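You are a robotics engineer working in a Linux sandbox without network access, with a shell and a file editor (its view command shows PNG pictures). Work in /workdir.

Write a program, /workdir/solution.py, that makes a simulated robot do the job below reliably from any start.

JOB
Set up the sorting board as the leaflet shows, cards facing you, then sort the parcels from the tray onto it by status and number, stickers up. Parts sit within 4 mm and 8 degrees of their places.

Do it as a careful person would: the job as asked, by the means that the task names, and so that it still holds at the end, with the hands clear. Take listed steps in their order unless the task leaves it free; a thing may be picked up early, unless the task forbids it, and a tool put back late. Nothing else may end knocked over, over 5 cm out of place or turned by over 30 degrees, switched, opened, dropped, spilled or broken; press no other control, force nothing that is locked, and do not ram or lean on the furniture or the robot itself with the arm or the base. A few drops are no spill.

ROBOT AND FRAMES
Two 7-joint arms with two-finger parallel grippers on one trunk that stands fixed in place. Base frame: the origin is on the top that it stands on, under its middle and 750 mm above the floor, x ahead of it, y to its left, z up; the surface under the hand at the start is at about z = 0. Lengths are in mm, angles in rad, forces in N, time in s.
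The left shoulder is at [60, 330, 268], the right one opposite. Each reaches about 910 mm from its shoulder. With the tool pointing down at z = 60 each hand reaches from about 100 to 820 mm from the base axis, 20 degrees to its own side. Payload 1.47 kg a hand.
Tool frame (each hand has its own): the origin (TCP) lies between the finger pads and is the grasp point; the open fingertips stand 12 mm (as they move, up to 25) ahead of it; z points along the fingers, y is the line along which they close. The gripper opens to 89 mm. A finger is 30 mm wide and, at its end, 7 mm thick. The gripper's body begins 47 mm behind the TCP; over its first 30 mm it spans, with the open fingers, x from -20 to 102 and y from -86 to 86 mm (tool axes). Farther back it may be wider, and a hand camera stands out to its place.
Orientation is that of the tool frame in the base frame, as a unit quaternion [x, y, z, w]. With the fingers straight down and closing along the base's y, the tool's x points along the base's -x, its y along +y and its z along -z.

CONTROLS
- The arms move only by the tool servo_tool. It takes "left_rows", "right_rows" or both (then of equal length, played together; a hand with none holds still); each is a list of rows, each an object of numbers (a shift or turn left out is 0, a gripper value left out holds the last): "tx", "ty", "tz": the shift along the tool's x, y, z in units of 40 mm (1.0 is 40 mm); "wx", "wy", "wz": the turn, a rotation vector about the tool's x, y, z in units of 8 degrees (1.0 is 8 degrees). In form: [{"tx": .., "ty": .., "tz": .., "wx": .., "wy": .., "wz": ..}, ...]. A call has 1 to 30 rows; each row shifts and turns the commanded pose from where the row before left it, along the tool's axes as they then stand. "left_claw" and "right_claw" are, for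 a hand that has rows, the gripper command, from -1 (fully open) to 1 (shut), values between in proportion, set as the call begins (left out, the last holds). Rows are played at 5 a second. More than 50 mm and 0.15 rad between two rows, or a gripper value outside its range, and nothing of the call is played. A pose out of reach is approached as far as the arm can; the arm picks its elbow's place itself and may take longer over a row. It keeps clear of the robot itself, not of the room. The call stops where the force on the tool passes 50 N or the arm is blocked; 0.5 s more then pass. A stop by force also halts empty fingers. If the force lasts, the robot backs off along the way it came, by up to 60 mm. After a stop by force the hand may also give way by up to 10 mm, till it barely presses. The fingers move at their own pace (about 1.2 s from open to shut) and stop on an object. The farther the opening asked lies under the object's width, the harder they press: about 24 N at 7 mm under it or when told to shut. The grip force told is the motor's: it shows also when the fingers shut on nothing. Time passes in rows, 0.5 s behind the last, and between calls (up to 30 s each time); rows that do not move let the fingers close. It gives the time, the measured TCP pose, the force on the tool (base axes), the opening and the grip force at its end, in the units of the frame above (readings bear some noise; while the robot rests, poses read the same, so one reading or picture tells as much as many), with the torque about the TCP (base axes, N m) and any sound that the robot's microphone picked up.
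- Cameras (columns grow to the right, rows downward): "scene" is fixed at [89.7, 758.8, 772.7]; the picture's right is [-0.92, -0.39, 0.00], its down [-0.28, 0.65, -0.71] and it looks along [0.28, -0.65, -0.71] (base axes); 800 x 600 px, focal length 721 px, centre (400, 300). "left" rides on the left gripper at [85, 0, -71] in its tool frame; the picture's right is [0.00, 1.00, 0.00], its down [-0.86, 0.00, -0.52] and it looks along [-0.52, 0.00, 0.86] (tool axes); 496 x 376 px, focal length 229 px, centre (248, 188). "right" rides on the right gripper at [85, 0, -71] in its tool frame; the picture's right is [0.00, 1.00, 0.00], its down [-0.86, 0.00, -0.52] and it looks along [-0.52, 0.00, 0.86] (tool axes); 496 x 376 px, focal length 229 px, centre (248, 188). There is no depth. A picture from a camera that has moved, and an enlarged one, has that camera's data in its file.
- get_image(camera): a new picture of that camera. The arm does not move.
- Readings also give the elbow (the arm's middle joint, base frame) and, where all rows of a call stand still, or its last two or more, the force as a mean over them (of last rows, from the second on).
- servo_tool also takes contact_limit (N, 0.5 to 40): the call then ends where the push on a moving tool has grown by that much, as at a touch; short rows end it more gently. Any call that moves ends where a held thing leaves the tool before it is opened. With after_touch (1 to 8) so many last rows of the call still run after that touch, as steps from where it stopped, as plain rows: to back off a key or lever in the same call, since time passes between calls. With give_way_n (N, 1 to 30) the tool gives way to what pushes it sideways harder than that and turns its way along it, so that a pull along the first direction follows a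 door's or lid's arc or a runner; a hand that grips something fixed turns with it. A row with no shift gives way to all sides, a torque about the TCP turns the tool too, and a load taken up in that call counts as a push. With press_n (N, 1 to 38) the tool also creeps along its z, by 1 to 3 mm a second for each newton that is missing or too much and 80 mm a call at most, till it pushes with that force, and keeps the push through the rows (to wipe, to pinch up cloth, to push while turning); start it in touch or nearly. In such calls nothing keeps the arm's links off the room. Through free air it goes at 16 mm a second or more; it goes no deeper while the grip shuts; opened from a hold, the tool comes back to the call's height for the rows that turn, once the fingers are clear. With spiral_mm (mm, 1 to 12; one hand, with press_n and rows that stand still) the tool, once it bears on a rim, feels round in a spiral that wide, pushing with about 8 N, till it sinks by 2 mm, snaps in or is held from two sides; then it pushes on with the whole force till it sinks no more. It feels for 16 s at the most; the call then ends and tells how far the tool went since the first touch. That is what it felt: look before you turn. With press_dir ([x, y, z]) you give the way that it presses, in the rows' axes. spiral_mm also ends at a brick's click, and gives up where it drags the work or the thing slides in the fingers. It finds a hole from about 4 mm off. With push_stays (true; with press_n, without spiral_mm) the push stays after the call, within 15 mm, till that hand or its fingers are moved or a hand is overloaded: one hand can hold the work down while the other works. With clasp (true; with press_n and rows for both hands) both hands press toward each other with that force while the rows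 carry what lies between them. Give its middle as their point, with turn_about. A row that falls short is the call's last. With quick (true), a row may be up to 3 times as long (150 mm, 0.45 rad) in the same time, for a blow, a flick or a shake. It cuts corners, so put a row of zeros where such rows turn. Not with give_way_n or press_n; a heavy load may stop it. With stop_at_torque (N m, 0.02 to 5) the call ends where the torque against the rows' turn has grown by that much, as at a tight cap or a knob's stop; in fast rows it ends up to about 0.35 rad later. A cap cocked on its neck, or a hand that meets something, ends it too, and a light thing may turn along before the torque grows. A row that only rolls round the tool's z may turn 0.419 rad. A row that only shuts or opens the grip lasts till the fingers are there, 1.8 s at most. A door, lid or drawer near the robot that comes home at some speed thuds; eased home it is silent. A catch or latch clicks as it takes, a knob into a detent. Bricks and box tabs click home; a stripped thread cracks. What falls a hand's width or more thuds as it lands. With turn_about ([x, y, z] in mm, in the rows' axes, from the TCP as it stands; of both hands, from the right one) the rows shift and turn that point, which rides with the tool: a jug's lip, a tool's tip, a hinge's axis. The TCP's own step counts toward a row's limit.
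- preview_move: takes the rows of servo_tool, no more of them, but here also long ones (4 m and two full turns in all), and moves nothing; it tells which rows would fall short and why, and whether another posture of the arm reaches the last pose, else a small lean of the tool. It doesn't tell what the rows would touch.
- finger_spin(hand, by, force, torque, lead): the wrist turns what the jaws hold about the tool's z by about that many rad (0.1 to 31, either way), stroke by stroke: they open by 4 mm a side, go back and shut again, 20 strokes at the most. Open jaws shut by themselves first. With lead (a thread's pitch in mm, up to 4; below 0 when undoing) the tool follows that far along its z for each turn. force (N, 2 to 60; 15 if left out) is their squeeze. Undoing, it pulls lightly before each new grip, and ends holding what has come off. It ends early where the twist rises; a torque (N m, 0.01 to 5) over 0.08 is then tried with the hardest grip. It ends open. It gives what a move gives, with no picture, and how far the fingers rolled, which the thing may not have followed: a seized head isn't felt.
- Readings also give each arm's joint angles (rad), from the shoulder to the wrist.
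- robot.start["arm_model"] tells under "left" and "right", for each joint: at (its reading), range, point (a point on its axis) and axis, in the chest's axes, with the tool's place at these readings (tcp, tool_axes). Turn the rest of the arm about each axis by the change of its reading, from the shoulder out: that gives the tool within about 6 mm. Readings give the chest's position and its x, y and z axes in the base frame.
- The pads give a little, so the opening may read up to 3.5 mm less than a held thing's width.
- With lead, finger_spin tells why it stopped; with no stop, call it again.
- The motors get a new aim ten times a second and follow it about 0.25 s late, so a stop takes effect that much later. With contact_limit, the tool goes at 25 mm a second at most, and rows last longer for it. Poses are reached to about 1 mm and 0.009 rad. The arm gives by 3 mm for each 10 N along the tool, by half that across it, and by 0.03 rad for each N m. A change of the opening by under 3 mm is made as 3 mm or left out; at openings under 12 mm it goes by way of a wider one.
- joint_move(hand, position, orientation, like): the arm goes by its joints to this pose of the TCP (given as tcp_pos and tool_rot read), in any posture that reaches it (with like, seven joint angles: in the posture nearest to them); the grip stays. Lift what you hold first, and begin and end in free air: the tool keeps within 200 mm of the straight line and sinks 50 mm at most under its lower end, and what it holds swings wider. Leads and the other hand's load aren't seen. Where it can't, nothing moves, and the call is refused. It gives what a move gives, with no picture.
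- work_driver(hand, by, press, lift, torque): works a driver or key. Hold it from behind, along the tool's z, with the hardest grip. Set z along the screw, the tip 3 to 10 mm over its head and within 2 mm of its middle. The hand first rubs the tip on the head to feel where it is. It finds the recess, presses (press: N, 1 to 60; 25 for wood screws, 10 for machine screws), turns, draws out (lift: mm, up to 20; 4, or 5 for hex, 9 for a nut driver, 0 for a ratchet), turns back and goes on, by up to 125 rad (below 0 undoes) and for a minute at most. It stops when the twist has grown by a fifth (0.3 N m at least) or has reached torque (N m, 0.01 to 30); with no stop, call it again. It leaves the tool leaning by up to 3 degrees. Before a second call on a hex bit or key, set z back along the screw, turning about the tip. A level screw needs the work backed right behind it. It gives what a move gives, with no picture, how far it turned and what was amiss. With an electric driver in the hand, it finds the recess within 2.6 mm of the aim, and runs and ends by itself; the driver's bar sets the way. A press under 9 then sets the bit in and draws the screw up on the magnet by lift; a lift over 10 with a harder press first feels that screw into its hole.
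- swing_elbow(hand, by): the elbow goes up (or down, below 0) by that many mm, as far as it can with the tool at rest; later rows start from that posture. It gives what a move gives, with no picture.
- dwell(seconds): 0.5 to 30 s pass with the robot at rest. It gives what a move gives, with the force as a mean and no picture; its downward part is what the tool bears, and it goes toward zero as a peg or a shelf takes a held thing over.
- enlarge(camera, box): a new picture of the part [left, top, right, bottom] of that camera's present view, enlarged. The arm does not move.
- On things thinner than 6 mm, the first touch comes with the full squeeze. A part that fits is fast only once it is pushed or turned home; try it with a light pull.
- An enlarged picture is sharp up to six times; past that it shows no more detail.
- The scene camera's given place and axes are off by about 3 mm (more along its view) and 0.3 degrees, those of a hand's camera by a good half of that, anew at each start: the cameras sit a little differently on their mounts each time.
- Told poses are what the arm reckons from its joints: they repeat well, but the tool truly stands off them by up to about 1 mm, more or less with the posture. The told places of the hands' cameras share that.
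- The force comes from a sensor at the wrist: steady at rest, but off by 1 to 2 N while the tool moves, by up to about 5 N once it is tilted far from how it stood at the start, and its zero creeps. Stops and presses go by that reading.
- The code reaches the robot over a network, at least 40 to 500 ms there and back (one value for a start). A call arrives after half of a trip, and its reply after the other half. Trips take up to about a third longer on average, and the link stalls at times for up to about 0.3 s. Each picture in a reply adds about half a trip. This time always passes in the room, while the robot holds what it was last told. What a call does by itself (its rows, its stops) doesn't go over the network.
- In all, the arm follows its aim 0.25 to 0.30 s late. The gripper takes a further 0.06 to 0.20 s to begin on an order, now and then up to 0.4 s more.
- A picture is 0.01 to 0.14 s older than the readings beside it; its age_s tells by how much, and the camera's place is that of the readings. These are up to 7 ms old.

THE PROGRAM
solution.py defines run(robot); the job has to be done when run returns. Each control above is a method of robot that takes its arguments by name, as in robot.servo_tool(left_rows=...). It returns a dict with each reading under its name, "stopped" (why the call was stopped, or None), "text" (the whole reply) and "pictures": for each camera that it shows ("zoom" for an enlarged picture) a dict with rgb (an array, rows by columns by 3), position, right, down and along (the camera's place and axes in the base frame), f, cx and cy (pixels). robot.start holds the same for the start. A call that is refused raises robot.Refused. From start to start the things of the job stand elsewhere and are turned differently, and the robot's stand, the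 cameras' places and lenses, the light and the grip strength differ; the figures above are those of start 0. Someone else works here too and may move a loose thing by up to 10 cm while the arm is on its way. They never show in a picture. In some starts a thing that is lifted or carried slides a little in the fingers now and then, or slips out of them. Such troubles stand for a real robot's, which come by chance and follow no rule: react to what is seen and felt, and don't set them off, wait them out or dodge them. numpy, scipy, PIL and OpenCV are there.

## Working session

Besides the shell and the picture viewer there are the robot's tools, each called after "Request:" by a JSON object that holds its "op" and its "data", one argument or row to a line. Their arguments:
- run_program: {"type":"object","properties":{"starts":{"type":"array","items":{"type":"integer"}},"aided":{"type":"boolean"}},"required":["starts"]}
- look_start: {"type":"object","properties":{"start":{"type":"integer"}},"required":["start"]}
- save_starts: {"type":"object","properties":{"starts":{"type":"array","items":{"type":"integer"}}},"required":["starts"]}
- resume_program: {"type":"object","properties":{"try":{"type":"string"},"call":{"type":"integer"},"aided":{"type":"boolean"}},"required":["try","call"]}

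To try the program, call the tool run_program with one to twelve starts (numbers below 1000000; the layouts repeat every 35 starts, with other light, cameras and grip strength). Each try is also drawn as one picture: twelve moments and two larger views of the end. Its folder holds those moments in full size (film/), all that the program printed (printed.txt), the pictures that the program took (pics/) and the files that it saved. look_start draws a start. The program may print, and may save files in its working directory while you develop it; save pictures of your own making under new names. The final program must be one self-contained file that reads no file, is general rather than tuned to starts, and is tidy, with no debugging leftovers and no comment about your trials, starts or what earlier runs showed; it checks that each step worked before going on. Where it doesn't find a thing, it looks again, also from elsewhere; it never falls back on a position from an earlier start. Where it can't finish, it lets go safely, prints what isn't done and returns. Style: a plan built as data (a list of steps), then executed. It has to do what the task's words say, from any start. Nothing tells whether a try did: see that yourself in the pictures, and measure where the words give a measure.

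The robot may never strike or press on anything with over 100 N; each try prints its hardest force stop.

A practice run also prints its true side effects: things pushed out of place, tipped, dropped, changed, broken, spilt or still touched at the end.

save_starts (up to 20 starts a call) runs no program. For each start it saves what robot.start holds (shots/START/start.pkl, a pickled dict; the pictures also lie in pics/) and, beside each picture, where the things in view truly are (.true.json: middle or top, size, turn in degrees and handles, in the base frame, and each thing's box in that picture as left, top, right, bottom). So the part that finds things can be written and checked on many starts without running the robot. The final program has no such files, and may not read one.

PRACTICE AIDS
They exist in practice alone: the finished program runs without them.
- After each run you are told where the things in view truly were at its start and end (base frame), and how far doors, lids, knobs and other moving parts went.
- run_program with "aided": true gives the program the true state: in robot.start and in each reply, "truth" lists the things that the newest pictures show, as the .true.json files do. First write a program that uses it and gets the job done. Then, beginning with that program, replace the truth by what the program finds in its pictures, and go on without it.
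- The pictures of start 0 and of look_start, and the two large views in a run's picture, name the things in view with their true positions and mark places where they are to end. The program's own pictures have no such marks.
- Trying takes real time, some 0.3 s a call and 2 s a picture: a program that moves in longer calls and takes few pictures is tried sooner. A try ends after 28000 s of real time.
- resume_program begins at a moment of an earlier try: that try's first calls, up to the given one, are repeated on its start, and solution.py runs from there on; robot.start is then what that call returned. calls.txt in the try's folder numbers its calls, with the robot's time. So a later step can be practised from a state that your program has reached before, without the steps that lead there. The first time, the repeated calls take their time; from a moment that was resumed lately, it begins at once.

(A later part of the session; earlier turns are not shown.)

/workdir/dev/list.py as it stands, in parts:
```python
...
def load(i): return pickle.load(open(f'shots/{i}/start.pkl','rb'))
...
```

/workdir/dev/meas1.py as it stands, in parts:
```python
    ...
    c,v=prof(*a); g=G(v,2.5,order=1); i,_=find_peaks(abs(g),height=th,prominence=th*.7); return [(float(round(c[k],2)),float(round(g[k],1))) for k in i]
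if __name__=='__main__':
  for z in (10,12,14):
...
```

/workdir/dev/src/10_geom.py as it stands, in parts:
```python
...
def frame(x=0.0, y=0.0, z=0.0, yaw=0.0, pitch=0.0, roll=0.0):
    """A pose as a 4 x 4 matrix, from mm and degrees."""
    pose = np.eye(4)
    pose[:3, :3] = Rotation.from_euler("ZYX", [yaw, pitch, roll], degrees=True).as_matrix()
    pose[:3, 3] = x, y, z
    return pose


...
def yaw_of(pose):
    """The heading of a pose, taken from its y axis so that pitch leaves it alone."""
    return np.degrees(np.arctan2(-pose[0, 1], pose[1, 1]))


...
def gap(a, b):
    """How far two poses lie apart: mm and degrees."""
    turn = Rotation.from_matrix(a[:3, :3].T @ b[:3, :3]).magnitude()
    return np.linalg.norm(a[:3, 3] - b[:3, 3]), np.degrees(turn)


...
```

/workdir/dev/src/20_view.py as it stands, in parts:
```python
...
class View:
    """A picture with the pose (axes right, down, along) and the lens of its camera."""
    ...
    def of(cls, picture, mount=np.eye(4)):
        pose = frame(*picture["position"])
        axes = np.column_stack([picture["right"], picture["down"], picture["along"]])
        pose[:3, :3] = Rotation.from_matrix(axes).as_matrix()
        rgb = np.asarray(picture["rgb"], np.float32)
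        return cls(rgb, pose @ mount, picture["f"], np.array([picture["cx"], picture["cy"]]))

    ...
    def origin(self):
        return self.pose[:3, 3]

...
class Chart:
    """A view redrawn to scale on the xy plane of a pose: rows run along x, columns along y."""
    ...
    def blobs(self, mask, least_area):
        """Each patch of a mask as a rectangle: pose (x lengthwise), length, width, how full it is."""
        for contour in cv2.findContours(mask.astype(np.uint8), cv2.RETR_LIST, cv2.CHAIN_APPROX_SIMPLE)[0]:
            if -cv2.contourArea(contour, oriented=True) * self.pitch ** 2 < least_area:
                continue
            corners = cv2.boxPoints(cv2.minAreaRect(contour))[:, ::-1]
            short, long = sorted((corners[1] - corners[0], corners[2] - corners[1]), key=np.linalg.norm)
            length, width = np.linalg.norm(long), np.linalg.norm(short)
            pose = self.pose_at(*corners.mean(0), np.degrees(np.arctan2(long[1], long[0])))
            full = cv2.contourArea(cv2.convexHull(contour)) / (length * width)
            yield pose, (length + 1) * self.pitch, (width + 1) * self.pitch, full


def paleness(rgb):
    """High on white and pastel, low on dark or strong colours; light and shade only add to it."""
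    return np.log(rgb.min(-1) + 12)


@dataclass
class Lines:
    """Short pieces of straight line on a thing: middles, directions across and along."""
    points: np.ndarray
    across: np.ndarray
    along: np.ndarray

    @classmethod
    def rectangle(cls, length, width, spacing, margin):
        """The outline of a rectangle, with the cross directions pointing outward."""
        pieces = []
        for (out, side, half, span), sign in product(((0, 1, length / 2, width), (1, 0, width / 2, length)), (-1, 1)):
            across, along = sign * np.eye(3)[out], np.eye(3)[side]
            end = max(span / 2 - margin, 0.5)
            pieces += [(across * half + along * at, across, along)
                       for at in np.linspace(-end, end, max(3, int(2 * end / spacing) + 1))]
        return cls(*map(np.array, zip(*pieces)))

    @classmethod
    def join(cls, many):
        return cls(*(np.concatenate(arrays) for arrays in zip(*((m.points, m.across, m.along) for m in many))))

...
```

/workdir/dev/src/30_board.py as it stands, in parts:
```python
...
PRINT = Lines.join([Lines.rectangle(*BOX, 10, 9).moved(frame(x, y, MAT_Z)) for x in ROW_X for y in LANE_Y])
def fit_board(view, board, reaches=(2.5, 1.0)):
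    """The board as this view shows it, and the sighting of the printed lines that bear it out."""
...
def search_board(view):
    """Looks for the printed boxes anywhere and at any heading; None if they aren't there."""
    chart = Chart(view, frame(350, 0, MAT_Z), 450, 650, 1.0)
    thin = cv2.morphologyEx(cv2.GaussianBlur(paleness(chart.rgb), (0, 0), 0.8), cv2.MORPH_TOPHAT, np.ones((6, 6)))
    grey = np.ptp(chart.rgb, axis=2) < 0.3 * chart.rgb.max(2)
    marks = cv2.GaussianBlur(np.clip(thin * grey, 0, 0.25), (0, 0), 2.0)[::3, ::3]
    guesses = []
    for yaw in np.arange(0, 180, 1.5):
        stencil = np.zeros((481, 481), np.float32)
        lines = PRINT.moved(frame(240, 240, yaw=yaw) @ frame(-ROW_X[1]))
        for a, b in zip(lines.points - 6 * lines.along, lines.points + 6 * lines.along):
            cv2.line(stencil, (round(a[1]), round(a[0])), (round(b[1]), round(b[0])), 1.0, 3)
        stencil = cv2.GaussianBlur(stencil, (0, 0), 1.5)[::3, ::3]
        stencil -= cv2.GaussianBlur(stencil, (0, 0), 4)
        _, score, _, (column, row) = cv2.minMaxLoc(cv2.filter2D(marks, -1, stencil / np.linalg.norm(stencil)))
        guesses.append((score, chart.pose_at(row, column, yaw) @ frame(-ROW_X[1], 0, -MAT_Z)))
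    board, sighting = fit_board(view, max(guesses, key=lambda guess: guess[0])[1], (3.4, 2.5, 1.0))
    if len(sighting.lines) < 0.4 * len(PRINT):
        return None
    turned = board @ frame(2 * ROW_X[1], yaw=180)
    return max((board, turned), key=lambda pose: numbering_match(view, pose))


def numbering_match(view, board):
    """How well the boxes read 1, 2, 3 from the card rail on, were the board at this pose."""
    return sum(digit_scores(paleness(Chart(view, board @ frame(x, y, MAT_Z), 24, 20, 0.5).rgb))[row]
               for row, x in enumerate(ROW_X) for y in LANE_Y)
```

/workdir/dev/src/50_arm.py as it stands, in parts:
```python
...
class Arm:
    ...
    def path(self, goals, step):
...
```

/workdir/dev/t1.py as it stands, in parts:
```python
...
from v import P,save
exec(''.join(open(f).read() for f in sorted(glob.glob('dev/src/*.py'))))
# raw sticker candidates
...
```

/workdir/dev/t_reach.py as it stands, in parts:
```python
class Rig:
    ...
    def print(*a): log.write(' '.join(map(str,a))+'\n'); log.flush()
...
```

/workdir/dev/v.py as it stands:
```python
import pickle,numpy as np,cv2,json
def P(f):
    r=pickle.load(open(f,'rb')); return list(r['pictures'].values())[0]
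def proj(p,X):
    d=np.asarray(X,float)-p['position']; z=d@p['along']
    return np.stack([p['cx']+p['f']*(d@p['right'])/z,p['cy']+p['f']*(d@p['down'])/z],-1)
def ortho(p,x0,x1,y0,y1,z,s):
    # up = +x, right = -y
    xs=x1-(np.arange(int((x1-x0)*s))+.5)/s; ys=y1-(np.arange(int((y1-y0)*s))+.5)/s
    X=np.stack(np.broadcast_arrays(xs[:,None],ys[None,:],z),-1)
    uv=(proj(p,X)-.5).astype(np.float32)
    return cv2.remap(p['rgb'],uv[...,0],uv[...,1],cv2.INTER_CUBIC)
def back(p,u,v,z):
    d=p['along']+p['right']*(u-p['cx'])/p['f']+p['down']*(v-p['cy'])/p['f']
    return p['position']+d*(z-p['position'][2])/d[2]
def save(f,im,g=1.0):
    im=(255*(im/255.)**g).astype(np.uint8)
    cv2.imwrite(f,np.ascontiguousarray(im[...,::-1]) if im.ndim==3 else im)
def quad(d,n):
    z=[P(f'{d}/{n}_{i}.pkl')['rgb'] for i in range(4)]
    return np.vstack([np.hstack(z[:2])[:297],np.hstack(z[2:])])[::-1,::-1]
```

View /workdir/dev/b.png

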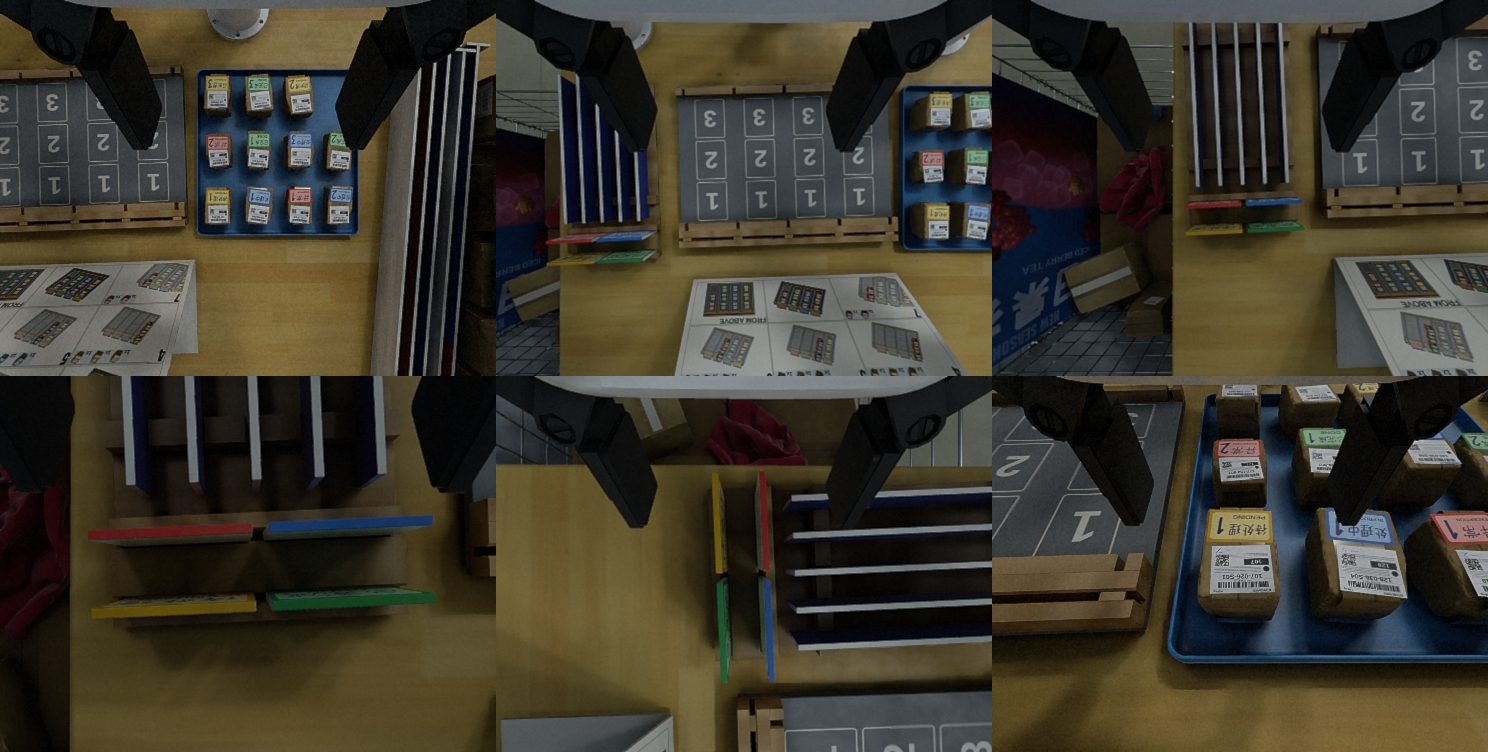

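View /workdir/start0/pics/000_scene.png

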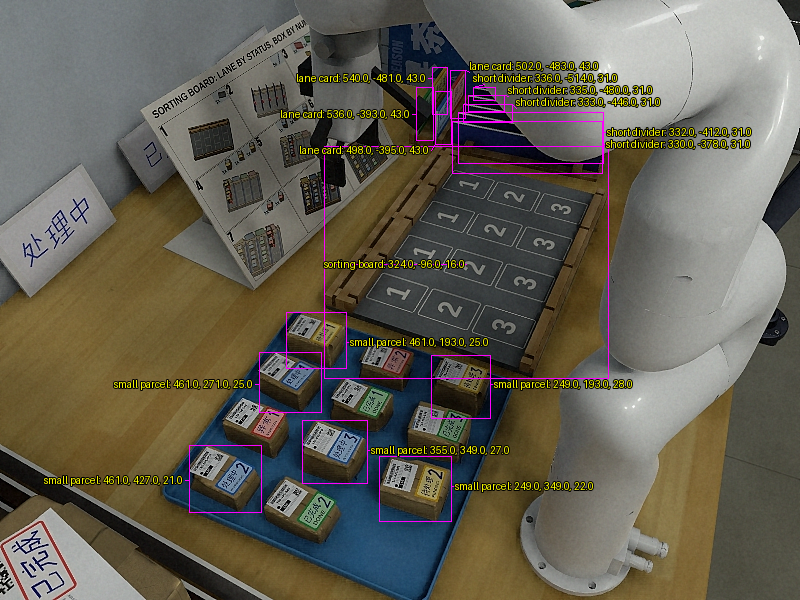

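View /workdir/dev/a.png

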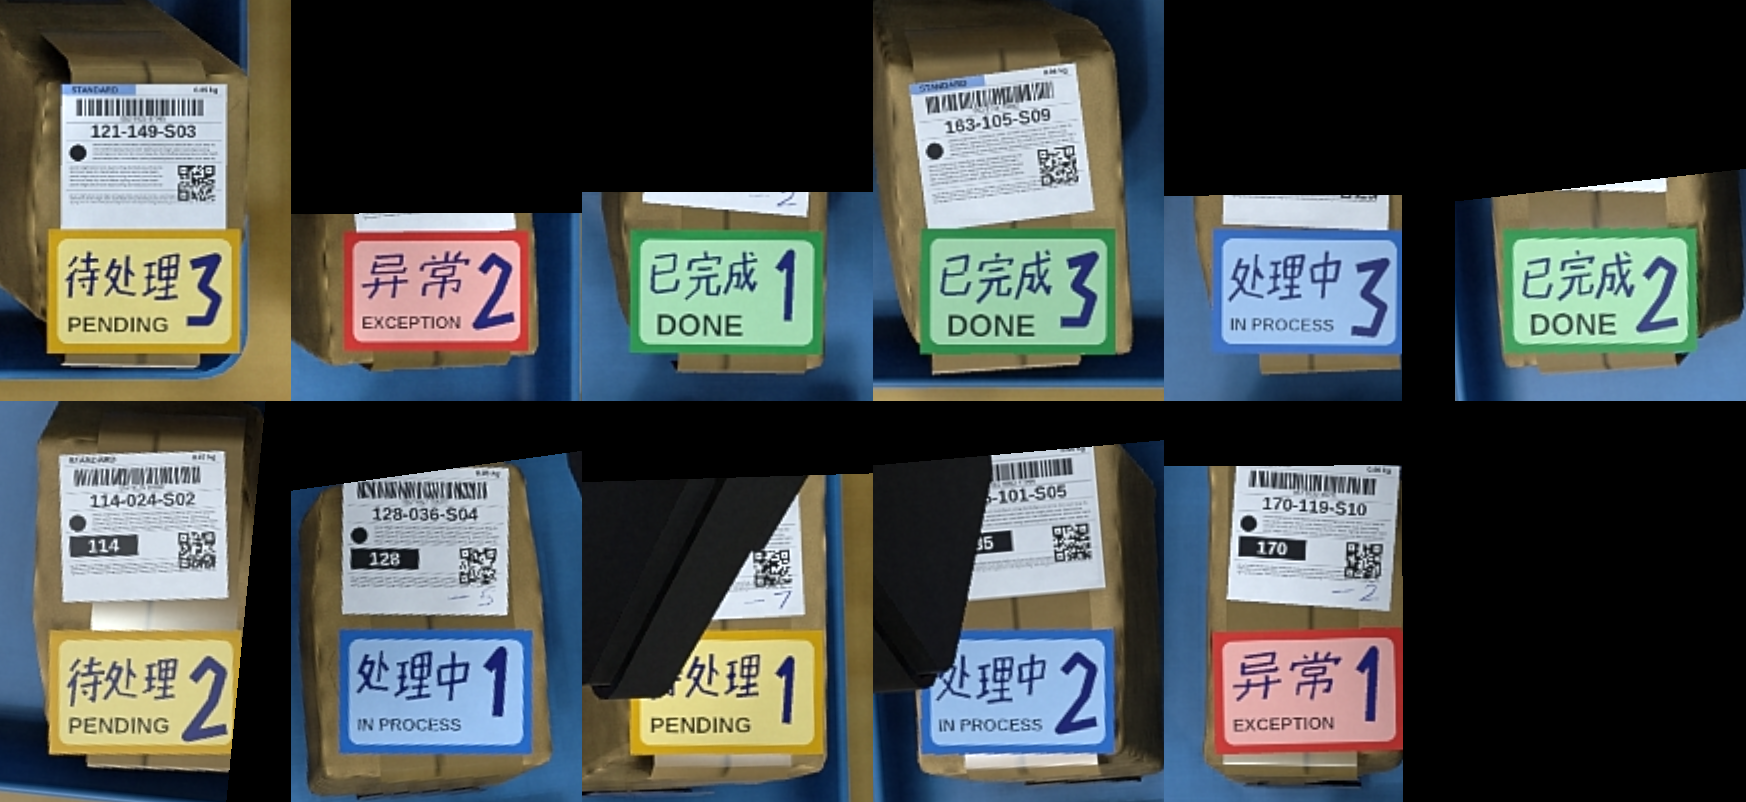

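```bash
cd /workdir && cat dev/t_reach.py | tail -22; cut -c1-420 runs/010_start29/log.txt | grep -v "^left \[0" | head -24; python3 - <<E
import pickle,numpy as np
s=pickle.load(open('shots/0/start.pkl','rb'))
print(s.keys()); print(s['arm_model']['left'])
E
```

```text
class Rig:
    def __init__(s,robot): s.robot=robot; s.state=robot.start
def eye(x,y,z,yaw=0,pitch=-31):
    return frame(x,y,z,yaw,pitch)@frame(*-CAMERA_IN_HAND)
def run(robot):
    log=open('log.txt','w')
    def print(*a): log.write(' '.join(map(str,a))+'\n'); log.flush()
    rig=Rig(robot); L,R=Arm(rig,'left'),Arm(rig,'right')
    def go(a,*g):
        a.move(*g,settle=2); print(a.side[0],g[-1][:3,3].round(),round(yaw_of(g[-1])),np.round(gap(a.pose,g[-1]),1),rig.state['stopped'],np.round(a.reading('joint angles'),2),np.round(a.reading('elbow')),rig.state['t'],[l for l in rig.state['text'].split('\n') if 'hand' in l])
        if gap(a.pose,a.aim)[0]>4: a.aim=a.pose
    def reset(a):
        go(a,at_height(a.aim,300),frame(380,330*a.sign,360))
        rig.state=robot.joint_move(hand=a.side,position=a.aim[:3,3].tolist(),orientation=Rotation.from_matrix((a.aim@FLIP)[:3,:3]).as_quat().tolist(),like=[0,-.53,0,2.15,0,1.52,0])
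    reset(L);reset(R)
    for x,y in [(249,293),(249,343),(199,293),(199,343),(199,371),(199,421)]:
        go(L,eye(x,y,230)); go(L,frame(x,y,130)); go(L,frame(x,y,72))
        print(robot.preview_move(left_rows=[{'tz':1}])['text'])
        go(L,frame(x,y,130),frame(300,100,130)); reset(L)
    go(R,frame(520,210,160,90)); go(R,frame(530,230,160,90)); go(R,frame(500,150,160,90)); go(R,frame(110,28,120,90));go(R,frame(85,60,90,90))
l [380. 330. 360.] 0 [0.7 0.3] None [ 0.46 -0.57 -0.33  2.15 -0.18  1.53  0.19] [-37. 397. 541.] 5.7 []
r [ 380. -330.  360.] 0 [1.1 0.1] None [-0.01 -0.53  0.01  2.15  0.    1.51 -0.  ] [ -42. -328.  548.] 12.9 []
l [213. 293. 125.] 0 [82.6  8.7] None [-0.04 -1.7   0.26  3.16  0.28  1.29 -0.04] [-236.  305.  282.] 15.7 ['left hand out of reach, approached as far as the arm can: row 6 (row 6: joint 4 at its end (1 is at the shoulder); short by 11.0 mm and 0.017 rad)']
l [249. 293. 130.] 0 [1.6 0.6] None [-0.08 -1.06  0.32  3.06  0.32  1.14 -0.06] [-170.  295.  454.] 17.4 []
l [249. 293.  72.] 0 [2.1 0.6] None [ 1.04 -1.44 -1.18  3.08 -1.16  1.46  0.97] [-44. 603. 327.] 20.1 []
every row is in reach
l [300. 100. 130.] 0 [2.8 0.4] None [ 1.99 -0.83 -1.18  2.6  -0.85  1.12  1.43] [187. 495. 480.] 22.7 []
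l [380. 330. 360.] 0 [1.4 0.4] None [ 1.65 -1.19 -0.76  2.05 -0.78  2.01  0.91] [116. 585. 412.] 26.2 []
l [213. 343. 125.] 0 [71.7  7.7] None [ 0.63 -2.02 -0.55  3.16 -0.78  1.66  0.58] [-153.  519.  182.] 31.4 ['left hand out of reach, approached as far as the arm can: row 7 (row 7: joint 2, 4 at its end (1 is at the shoulder); short by 35.0 mm and 0.07 rad)']
l [249. 343. 130.] 0 [0.7 0. ] None [ 0.79 -1.47 -0.88  3.   -0.87  1.56  0.69] [-113.  564.  331.] 33.1 []
l [249. 343.  72.] 0 [1.3 0.1] None [ 0.72 -1.4  -1.14  3.1  -1.14  1.41  0.68] [-122.  554.  341.] 34.5 []
every row is in reach
l [300. 100. 130.] 0 [1.3 0.3] None [ 1.79 -0.59 -1.03  2.63 -0.62  0.95  1.25] [135. 456. 527.] 37.5 []
l [380. 330. 360.] 0 [1.4 0.3] None [ 1.48 -1.06 -0.77  2.08 -0.69  1.89  0.8 ] [ 76. 569. 445.] 41.0 []
l [163. 293. 125.] 0 [94.9  9.1] None [-0.17 -2.    0.33  3.16  0.39  1.6  -0.16] [-221.  265.  193.] 45.8 ['left hand out of reach, approached as far as the arm can: row 7 (row 7: joint 2, 4 at its end (1 is at the shoulder); short by 24.0 mm and 0.035 rad)']
l [199. 293. 130.] 0 [22.9  6.7] None [-0.15 -1.69  0.42  3.16  0.44  1.56 -0.16] [-230.  264.  282.] 47.2 ["left hand out of reach, approached as far as the arm can: row 3 (row 3: the arm would meet the robot's body; short by 22.0 mm and 0.122 rad)"]
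l [199. 293.  72.] 0 [79.4  6.8] None [-0.15 -1.69  0.42  3.16  0.44  1.56 -0.16] [-230.  264.  281.] 48.1 ["left hand out of reach, approached as far as the arm can: row 1 (row 1: the arm would meet the robot's body; short by 40.0 mm and 0.052 rad)"]
left hand would fall short: row 1 (row 1: the arm would meet the robot's body; short by 40.0 mm and 0.0 rad; another posture of the arm reaches the last pose)
l [300. 100. 130.] 0 [217.9   6.8] None [-0.15 -1.69  0.42  3.16  0.44  1.56 -0.16] [-230.  264.  281.] 49.1 ["left hand out of reach, approached as far as the arm can: row 1 (row 1: the arm would meet the robot's body; short by 23.0 mm and 0.122 rad)"]
l [380. 330. 360.] 0 [0.6 0.2] None [-0.51 -0.58  0.36  2.15  0.19  1.54 -0.21] [-35. 256. 540.] 51.9 []
l [163. 343. 125.] 0 [97.5  9.6] None [ 0.21 -1.94 -0.21  3.16 -0.28  1.55  0.2 ] [-223.  401.  209.] 55.5 ["left hand out of reach, approached as far as the arm can: row 7 (row 7: the arm would meet the robot's body; short by 27.0 mm and 0.052 rad)"]
l [199. 343. 130.] 0 [0.9 0.2] None [ 0.34 -1.57 -0.49  3.16 -0.5   1.56  0.35] [-208.  451.  314.] 57.2 []
l [199. 343.  72.] 0 [27.5  0.3] None [ 0.74 -2.02 -1.03  3.16 -1.03  2.01  0.76] [-113.  550.  166.] 59.1 ['left hand out of reach, approached as far as the arm can: row 2 (row 2: joint 2, 4 at its end (1 is at the shoulder); short by 27.0 mm and 0.0 rad)']
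left hand would fall short: row 1 (row 1: joint 2, 4 at its end (1 is at the shoulder); short by 38.0 mm and 0.0 rad; another posture of the arm reaches the last pose)
dict_keys(['stopped', 'text', 't', 'left_tcp_pos', 'left_tool_rot', 'left_force', 'left_wrist_torque', 'left_gripper_width', 'left_finger_force', 'left_joint angles', 'left_elbow', 'right_tcp_pos', 'right_tool_rot', 'right_force', 'right_wrist_torque', 'right_gripper_width', 'right_finger_force', 'right_joint angles', 'right_elbow', 'chest position', 'chest axes', 'pictures', 'arm_model'])
{'at': [0.50283, 0.01379, 0.0829, 1.9614, -0.00314, 1.16955, -2.55411], 'range': [[-3.05433, 3.05433], [-2.02458, 2.05949], [-3.05433, 3.05433], [-0.05236, 3.15905], [-3.05433, 3.05433], [-1.65806, 3.10669], [-3.05433, 3.05433]], 'point': [[60.0, 330.0, 0.0], [60.0, 330.0, 0.0], [63.5, 328.1, 293.0], [107.3, 299.0, 292.3], [395.1, 108.1, 228.8], [395.1, 108.1, 228.8], [458.2, 66.3, 131.6]], 'axis': [[0.0, 0.0, -1.0], [0.4819, 0.8762, 0.0], [-0.012, 0.0066, -0.9999], [0.5527, 0.8334, -0.0011], [-0.7659, 0.5085, 0.3934], [0.5538, 0.8327, 0.0018], [0.0015, -0.0032, 1.0]], 'slides': [False, False, False, False, False, False, False], 'tcp': [458.0, 66.8, -18.2], 'tool_axes': [[-1.0, -0.0007, 0.0015], [-0.0007, 1.0, 0.0032], [-0.0015, 0.0032, -1.0]]}
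```

```bash
cd /workdir && cat dev/list.py; python3 dev/list.py | cut -c1-170
```

```text
import pickle,sys,numpy as np,cv2,json,os
def load(i): return pickle.load(open(f'shots/{i}/start.pkl','rb'))
for i in sorted(int(x) for x in os.listdir('shots')):
    s=load(i); T=json.load(open(f'shots/{i}/pics/000_scene.true.json'))['things']
    f=lambda t:(*[int(x) for x in t['centre']],int(t['yaw']),t['tilt'])
    g=lambda n:[f(t) for t in T if t['name']==n]
    P=g('small parcel')
    print(i,'cam',s['pictures']['scene']['position'].astype(int),'B',g('sorting board'),'D',g('short divider')[0],len(g('short divider')),len(g('lane card')),'P0',P[0],[p for p in P if (p[0],p[3]) not in [(461,-91),(249,-86),(249,-91),(461,-94),(461,-93),(355,-88),(355,-91)]], set(t['name'] for t in T)-{'sorting board','short divider','lane card','small parcel'})
0 cam [ 89 758 772] B [(324, -96, 16, -91, 0)] D (330, -378, 31, -88, 0) 5 4 P0 (461, 193, 25, -91, 0) [] set()
1 cam [ -67 -269 1474] B [(356, -2, 16, -91, 0)] D (350, -270, 31, -90, 0) 5 4 P0 (461, 293, 25, -91, 0) [] set()
2 cam [  26   76 1153] B [(276, -1, 16, -93, 0)] D (313, -275, 31, -88, 0) 5 4 P0 (461, 293, 25, -91, 0) [(468, 365, 25, 85, 0)] set()
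3 cam [  39  125 1166] B [(317, 1, 16, -89, 0)] D (337, -264, 31, -88, 0) 5 4 P0 (461, 293, 25, -91, 0) [] set()
4 cam [ -24 -765  673] B [(360, 11, 16, -90, 0)] D (325, -265, 31, -89, 0) 5 4 P0 (461, 293, 25, -91, 0) [] set()
5 cam [ 170 -744  775] B [(370, 7, 16, -86, 0)] D (329, -267, 31, -93, 0) 5 4 P0 (461, 293, 25, -91, 0) [] set()
6 cam [ 195 -786  677] B [(310, 28, 16, 1, 0)] D (329, -276, 31, -85, 0) 5 4 P0 (461, 293, 25, -91, 0) [(656, 406, 21, -22, 0)] set()
7 cam [  16 -960  669] B [(336, -187, 16, -90, 0)] D (264, -475, 31, -87, 0) 5 4 P0 (461, 93, 25, -91, 0) [] set()
8 cam [  26 -750  713] B [(348, 8, 16, -88, 0)] D (321, -278, 31, -87, 0) 5 4 P0 (461, 293, 25, -91, 0) [] set()
9 cam [-122  104 1500] B [(360, 0, 16, -90, 0)] D (346, -277, 31, -88, 0) 5 4 P0 (461, 293, 25, -91, 0) [] set()
10 cam [-232   31 1449] B [(349, 52, 16, -90, 0)] D (337, -218, 31, -92, 0) 5 4 P0 (461, 343, 25, -91, 0) [] set()
11 cam [-58 846 714] B [(285, -5, 16, 2, 0)] D (320, -268, 31, -85, 0) 5 4 P0 (461, 293, 25, -91, 0) [] set()
12 cam [  64 -843  551] B [(371, 2, 16, -91, 0)] D (315, -279, 31, -89, 0) 5 4 P0 (461, 293, 25, -91, 0) [(476, 374, 25, -80, 0)] set()
13 cam [ -84  248 1093] B [(321, 57, 16, -90, 0)] D (308, -207, 31, -87, 0) 5 4 P0 (461, 343, 25, -91, 0) [] set()
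14 cam [  65  -28 1159] B [(326, -186, 16, -91, 0)] D (282, -456, 31, -91, 0) 5 4 P0 (461, 93, 25, -91, 0) [(564, 221, 21, -151, 0)] set()
15 cam [ -55 -330 1450] B [(369, -94, 16, -90, 0)] D (299, -364, 31, -89, 0) 5 4 P0 (461, 193, 25, -91, 0) [] set()
16 cam [ -43   23 1133] B [(350, 5, 16, -90, 0)] D (338, -260, 31, -88, 0) 5 4 P0 (461, 293, 25, -91, 0) [] set()
17 cam [-103    1 1119] B [(358, 59, 16, -92, 0)] D (326, -214, 31, -93, 0) 5 4 P0 (461, 343, 25, -91, 0) [] set()
18 cam [ -32  -97 1121] B [(374, -98, 16, -92, 0)] D (287, -373, 31, -88, 0) 5 4 P0 (461, 193, 25, -91, 0) [] set()
19 cam [  46  -59 1145] B [(319, -91, 16, -93, 0)] D (278, -376, 31, -87, 0) 5 4 P0 (461, 193, 25, -91, 0) [] set()
20 cam [  78 -162 1178] B [(366, -190, 16, -90, 0)] D (270, -467, 31, -87, 0) 5 4 P0 (461, 93, 25, -91, 0) [] set()
21 cam [-275 1231  410] B [(355, -50, 16, -92, 0)] D (313, -319, 31, -89, 0) 5 4 P0 (461, 243, 25, -91, 0) [] set()
22 cam [ -78 1007  594] B [(332, 5, 16, -92, 0)] D (320, -267, 31, -86, 0) 5 4 P0 (461, 293, 25, -91, 0) [] set()
23 cam [  4 944 592] B [(374, 1, 16, -92, 0)] D (316, -274, 31, -90, 0) 5 4 P0 (461, 293, 25, -91, 0) [] set()
24 cam [  99 -506 1122] B [(335, -194, 16, -92, 0)] D (271, -475, 31, -85, 0) 5 4 P0 (461, 93, 25, -91, 0) [] set()
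25 cam [-180 -943 1550] B [(327, 7, 16, -90, 0)] D (350, -257, 31, -93, 0) 5 4 P0 (461, 293, 25, -91, 0) [(559, 417, 21, -167, 0)] set()
26 cam [ 225 -836  685] B [(291, -43, 16, -93, 0)] D (313, -304, 31, -91, 0) 5 4 P0 (461, 243, 25, -91, 0) [] set()
27 cam [  24  201 1229] B [(324, 55, 16, -91, 0)] D (292, -209, 31, -89, 0) 5 4 P0 (411, 343, 25, -91, 0) [(411, 343, 25, -91, 0), (199, 499, 22, -86, 0), (199, 343, 28, 
28 cam [ 109 -831  584] B [(376, 4, 16, -89, 0)] D (337, -261, 31, -90, 0) 5 4 P0 (461, 293, 25, -91, 0) [(564, 374, 21, 81, 0)] set()
29 cam [ -73   60 1153] B [(298, 4, 16, -87, 0)] D (297, -268, 31, -91, 0) 5 4 P0 (411, 293, 25, -91, 0) [(411, 293, 25, -91, 0), (199, 449, 22, -86, 0), (199, 293, 28, -
30 cam [  77  -37 1158] B [(364, -94, 16, -88, 0)] D (298, -366, 31, -87, 0) 5 4 P0 (461, 193, 25, -91, 0) [] set()
31 cam [-109   16 1112] B [(348, 2, 16, -87, 0)] D (329, -276, 31, -86, 0) 5 4 P0 (461, 293, 25, -91, 0) [] set()
32 cam [ -50 -214 1132] B [(346, -99, 16, -92, 0)] D (345, -364, 31, -92, 0) 5 4 P0 (461, 193, 25, -91, 0) [] set()
33 cam [  86   61 1163] B [(353, 2, 16, -92, 0)] D (329, -278, 31, -86, 0) 5 4 P0 (461, 293, 25, -91, 0) [] set()
34 cam [-331 -898 1533] B [(354, -39, 16, -88, 0)] D (298, -318, 31, -89, 0) 5 4 P0 (461, 243, 25, -91, 0) [] set()
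35 cam [167 745 812] B [(324, -96, 16, -91, 0)] D (330, -378, 31, -88, 0) 5 4 P0 (461, 193, 25, -91, 0) [] set()
36 cam [   8 1034  380] B [(356, -2, 16, -91, 0)] D (350, -270, 31, -90, 0) 5 4 P0 (461, 293, 25, -91, 0) [] set()
41 cam [  64 -732  709] B [(310, 28, 16, 1, 0)] D (329, -276, 31, -85, 0) 5 4 P0 (461, 293, 25, -91, 0) [(656, 406, 21, -22, 0)] set()
46 cam [ -72  460 1429] B [(285, -5, 16, 2, 0)] D (320, -268, 31, -85, 0) 5 4 P0 (461, 293, 25, -91, 0) [] set()
49 cam [ 53 679 682] B [(326, -186, 16, -91, 0)] D (282, -456, 31, -91, 0) 5 4 P0 (461, 93, 25, -91, 0) [(564, 221, 21, -151, 0)] set()
```

```bash
cd /workdir && cat > dev/src/05_const.py <<'E'


# ---------------------------------------------------------------- the kit (mm)

# The board's frame lies under its middle, with x toward the card rail.
MAT_Z = 12.0
BOX = (77.0, 59.0)
ROW_X = (72.0, -12.0, -96.0)
LANE_Y = (150.0, 50.0, -50.0, -150.0)
DIVIDER_X, DIVIDER_Y = -11.8, (200.0, 100.0, 0.0, -100.0, -200.0)
CARD_X = 145.0
RAIL_Z = 30.0
RACK_Z = 8.0
STICKER = (23.1, 38.2)
HUES = {"yellow": 47, "blue": 215, "green": 135, "red": 0}
DIGITS = (((0.3, 0.2), (0.62, 0.0), (0.5, 1.0)),
          ((0.1, 0.25), (0.4, 0.0), (0.8, 0.05), (0.92, 0.3), (0.0, 1.0), (1.0, 0.98)),
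          ((0.15, 0.05), (0.9, 0.0), (0.5, 0.42), (0.95, 0.65), (0.65, 0.98), (0.0, 0.95)))
E
python3 - <<'E'
import re
p='/workdir/dev/src/20_view.py'
s=open(p).read()
s=s.replace('''            yield pose, (length + 1) * self.pitch, (width + 1) * self.pitch, full

''','''            yield pose, (length + 1) * self.pitch, (width + 1) * self.pitch, full

    def rectangles(self, level, lengths, widths, fullness):
        """The rectangles of a size within these bounds in which a level stands above its surroundings."""
        level = cv2.morphologyEx(cv2.GaussianBlur(level, (0, 0), 0.7), cv2.MORPH_OPEN, np.ones((2, 2)))
        groups = []
        for threshold in np.arange(level.min() + 0.05, level.max(), 0.07):
            for pose, length, width, full in self.blobs(level > threshold, 0.4 * lengths[0] * widths[0]):
                if lengths[0] < length < lengths[1] and widths[0] < width < widths[1] and full > fullness:
                    group = next((g for g in groups if gap(g[0], pose)[0] < 15), None)
                    if group is None:
                        groups.append([pose])
                    else:
                        group.append(pose)
        return [group[len(group) // 2] for group in groups]

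''')
s=s.replace('''    return np.log(rgb.min(-1) + 12)

''','''    return np.log(rgb.min(-1) + 12)


def tint(rgb, colour):
    """How strongly this colour shows; 0 on greys and on other hues."""
    plane = (rgb @ np.exp(2j * np.pi / 3 * np.arange(3))) * np.exp(-1j * np.radians(HUES[colour]))
    return np.maximum(plane.real - np.abs(plane.imag), 0)


def digit_scores(ink, width, height, stroke):
    """How well a 1, a 2 and a 3 of this size in pixels match somewhere in a chart of ink."""
    page = np.ascontiguousarray(ink[::-1, ::-1], np.float32)
    size = np.array([width + 2.2 * stroke, height + 2 * stroke]).astype(int)
    scores = np.zeros(len(DIGITS))
    for (index, digit), wide, tall, slant in product(enumerate(DIGITS), (0.85, 1.1), (0.92, 1.04), (-0.1, 0, 0.1)):
        points = (np.array(digit) - 0.5) @ [[width * wide, 0], [height * slant, height * tall]] + size / 2
        stencil = np.zeros(size[::-1], np.float32)
        cv2.polylines(stencil, [np.round(points).astype(np.int32)], False, 1.0, stroke)
        stencil = cv2.GaussianBlur(stencil, (0, 0), stroke / 4)
        scores[index] = max(scores[index], cv2.matchTemplate(page, stencil, cv2.TM_CCOEFF_NORMED).max())
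    return scores

''')
s=s.replace("cv2.morphologyEx(cv2.GaussianBlur(level, (0, 0), 0.7), cv2.MORPH_OPEN, np.ones((2, 2)))","cv2.GaussianBlur(level, (0, 0), 0.7)")
open(p,'w').write(s)
p='/workdir/dev/src/30_board.py'
s=open(p).read()
s=s.replace("digit_scores(paleness(Chart(view, board @ frame(x, y, MAT_Z), 24, 20, 0.5).rgb))[row]","digit_scores(paleness(Chart(view, board @ frame(x, y, MAT_Z), 24, 18, 1.0).rgb), 17, 29, 4)[row]")
open(p,'w').write(s)
E
cat > dev/t2.py <<'E'
import sys,glob,time,pickle; sys.path.insert(0,'dev')
from v import P,save
exec(''.join(open(f).read() for f in sorted(glob.glob('dev/src/*.py'))))
np.set_printoptions(suppress=True,precision=2,linewidth=200)
def pano(d,n):
    z=[P(f'{d}/{n}_{i}.pkl') for i in range(4)]
    v=View.of(z[0]); r=[q['rgb'] for q in z]
    return replace(v,rgb=np.vstack([np.hstack(r[:2])[:int(round(z[0]['cy']-z[2]['cy']))],np.hstack(r[2:])]).astype(np.float32))
def s(p): return np.round([*p[:3,3],yaw_of(p)],1)
if __name__=='__main__':
  for k in (6,10,14,25,46,8):
    d=f'runs/009_start{k}'
    print([(P(f'{d}/RB_{i}.pkl')['rgb'].shape,P(f'{d}/RB_{i}.pkl')['cx'],P(f'{d}/RB_{i}.pkl')['cy'],P(f'{d}/RB_{i}.pkl')['f']) for i in (0,3)]) if k==6 else 0
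    v=pano(d,'RB'); t=time.time(); b=search_board(v)
    print(k,s(b),len(fit_board(v,b)[1].lines),len(PRINT),round(numbering_match(v,b),2),round(numbering_match(v,b@frame(-24,yaw=180)),2),round(time.time()-t,1))
    v=pano(d,'R'); t=time.time()
    ch=Chart(v,frame(400,v.origin[1],53),330,250,.7)
    print('  ',[s(p) for p in ch.rectangles(paleness(ch.rgb),(200,300),(3,9),.7)])
    ch=Chart(v,frame(400,v.origin[1],78),330,250,.7)
    print('  ',[(c,[s(p) for p in ch.rectangles(cv2.morphologyEx(np.log(tint(ch.rgb,c)+12),cv2.MORPH_OPEN,np.ones((3,3))),(72,88),(3,9),.7)]) for c in HUES],round(time.time()-t,1))
E
python3 dev/t2.py
```

```text
[((376, 496, 3), 496.0, 376.0, 458.6), ((376, 496, 3), 0.0, 76.0, 458.6)]Traceback (most recent call last):
  File "/workdir/dev/t2.py", line 15, in <module>
    print(k,s(b),len(fit_board(v,b)[1].lines),len(PRINT),round(numbering_match(v,b),2),round(numbering_match(v,b@frame(-24,yaw=180)),2),round(time.time()-t,1))
            ~^^^
  File "/workdir/dev/t2.py", line 9, in s
    def s(p): return np.round([*p[:3,3],yaw_of(p)],1)
                                ~^^^^^^
TypeError: 'NoneType' object is not subscriptable
```

```bash
cd /workdir && cat > dev/t3.py <<'E'
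from t2 import *
d='runs/009_start8'; v=pano(d,'RB')
chart = Chart(v, frame(350, 0, MAT_Z), 450, 650, 1.0)
thin = cv2.morphologyEx(cv2.GaussianBlur(paleness(chart.rgb), (0, 0), 0.8), cv2.MORPH_TOPHAT, np.ones((6, 6)))
grey = np.ptp(chart.rgb, axis=2) < 0.3 * chart.rgb.max(2)
save('dev/a.png',np.hstack([chart.rgb[150:750,300:1000].mean(2),np.clip(thin*grey,0,.25)[150:750,300:1000]*1000]))
b,sg=fit_board(v,frame(348,8,0,2),(3.4,2.5,1)); print(s(b),len(sg.lines),len(PRINT))
E
python3 dev/t3.py
```

```text
[348.8   5.2   0.2   2. ] 228 264
```

View /workdir/dev/a.png

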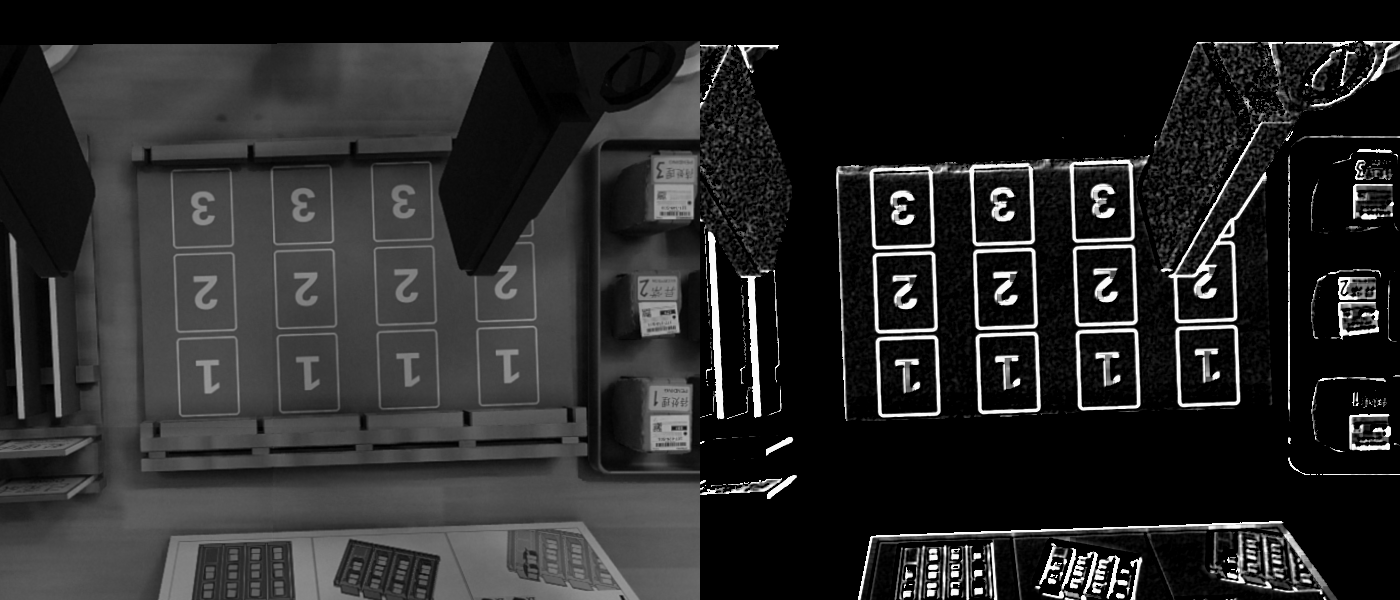

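```bash
cd /workdir && sed -i 's/chart.pose_at(row, column, yaw) @ frame(-ROW_X/chart.pose_at(3 * row, 3 * column, yaw) @ frame(-ROW_X/' dev/src/30_board.py && python3 dev/t2.py | sed 's/array//g'
```

```text
[((376, 496, 3), 496.0, 376.0, 458.6), ((376, 496, 3), 0.0, 76.0, 458.6)]
6 [312.   28.3  -0.4  90.6] 244 264 8.07 6.77 2.2
   [([ 357.7, -307.8,   53. ,    4.5]), ([ 359.1, -341.6,   53. ,    4.6]), ([ 360.8, -375.3,   53. ,    4.6]), ([ 362.1, -409. ,   53. ,    4.6]), ([ 356.6, -274. ,   53. ,    4.6])]
   [('yellow', [([ 542.9, -370.9,   78. ,   94.4])]), ('blue', [([ 379.7, -398.4,   78. ,    4.5]), ([ 499.1, -287.5,   78. ,   93.4])]), ('green', [([ 536.2, -284.4,   78. ,   93.9])]), ('red', [([ 582.8, -170.6,   78. ,   96.7]), ([ 505.6, -373.7,   78. ,   95. ])])] 0.4
10 [347.9  50.1   1.6  -0.1] 235 264 8.26 6.54 2.0
   [([ 357.4, -254.4,   53. ,  177.6]), ([ 357. , -288.4,   53. ,  177.6]), ([ 356.3, -322.3,   53. ,  177.6]), ([ 355.3, -356.3,   53. ,  177.6]), ([ 358. , -220.3,   53. ,  177.5])]
   [('yellow', [([ 398.6, -383.9,   78. ,  179.1]), ([ 534.7, -340. ,   78. ,   87.2])]), ('blue', [([ 500.2, -251.1,   78. ,   86.2])]), ('green', [([ 538.2, -252.5,   78. ,   87.2])]), ('red', [([ 726.6, -121.6,   78. ,   90. ]), ([ 497. , -338.2,   78. ,   87.8])])] 0.5
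14 [ 327.2 -183.3    3.1   -1.2] 216 264 8.4 6.68 2.0
   []
   [('yellow', [([ 573.9, -324.8,   78. ,   84.8]), ([ 486.2, -569.1,   78. ,   89.3])]), ('blue', [([ 450. , -479.9,   78. ,   89.1])]), ('green', [([ 487.3, -480.6,   78. ,   88.9])]), ('red', [([ 448.4, -567.8,   78. ,   89.1])])] 0.5
25 [327.2   7.    0.5  -0.4] 224 264 7.81 6.66 2.1
   [([ 365.1, -326.2,   53. ,  177.1]), ([ 364.3, -360. ,   53. ,  177.1]), ([ 366.4, -292.4,   53. ,  177.1]), ([ 363.6, -393.7,   53. ,  177.1]), ([ 367.4, -258.4,   53. ,  177.1]), ([ 379.4, -394.5,   53. ,  177.2])]
   [('yellow', [([ 549.4, -379.5,   78. ,   87.2])]), ('blue', [([ 306.3, -291.9,   78. ,  176.2]), ([ 516.1, -290.7,   78. ,   85. ])]), ('green', [([ 553.6, -292.7,   78. ,   86.7])]), ('red', [([ 576.3, -149.3,   78. ,   97.9]), ([ 511.5, -377.4,   78. ,   87.2])])] 0.4
46 [286.4  -6.4   0.5  92.4] 248 264 8.86 7.33 2.2
   [([ 353.8, -301.6,   53. ,    4.7]), ([ 355.2, -335.5,   53. ,    4.6]), ([ 356.9, -369.2,   53. ,    4.8]), ([ 358. , -403. ,   53. ,    4.8]), ([ 352. , -267.6,   53. ,    4.7])]
   [('yellow', [([ 462. , -185.2,   78. ,    3.5]), ([ 534.6, -364.7,   78. ,   94. ])]), ('blue', [([ 423.3, -273.1,   78. ,    5. ]), ([ 303.2, -282.1,   78. ,    5.2]), ([ 490. , -281. ,   78. ,   94.3])]), ('green', [([ 527.3, -277.9,   78. ,   94.5])]), ('red', [([ 559.8, -161.6,   78. ,   90.8]), ([ 461.6, -186.9,   78. ,    3.6]), ([ 496.9, -367.8,   78. ,   95. ])])] 0.6
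8 [348.8   5.2   0.2   2. ] 228 264 8.23 6.82 2.2
   [([ 353.1, -312.8,   53. ,    2.8]), ([ 354.2, -346.7,   53. ,    2.8]), ([ 354.9, -380.5,   53. ,    2.8]), ([ 355.6, -414.4,   53. ,    2.9]), ([ 352. , -278.9,   53. ,    2.7])]
   [('yellow', [([ 300.6, -434.7,   78. ,   -0. ]), ([ 531.6, -382.2,   78. ,   92.3])]), ('blue', [([ 489.6, -296.4,   78. ,   91.9])]), ('green', [([ 526.9, -294.7,   78. ,   92.3])]), ('red', [([ 493.8, -383.5,   78. ,   93.8])])] 0.5
```

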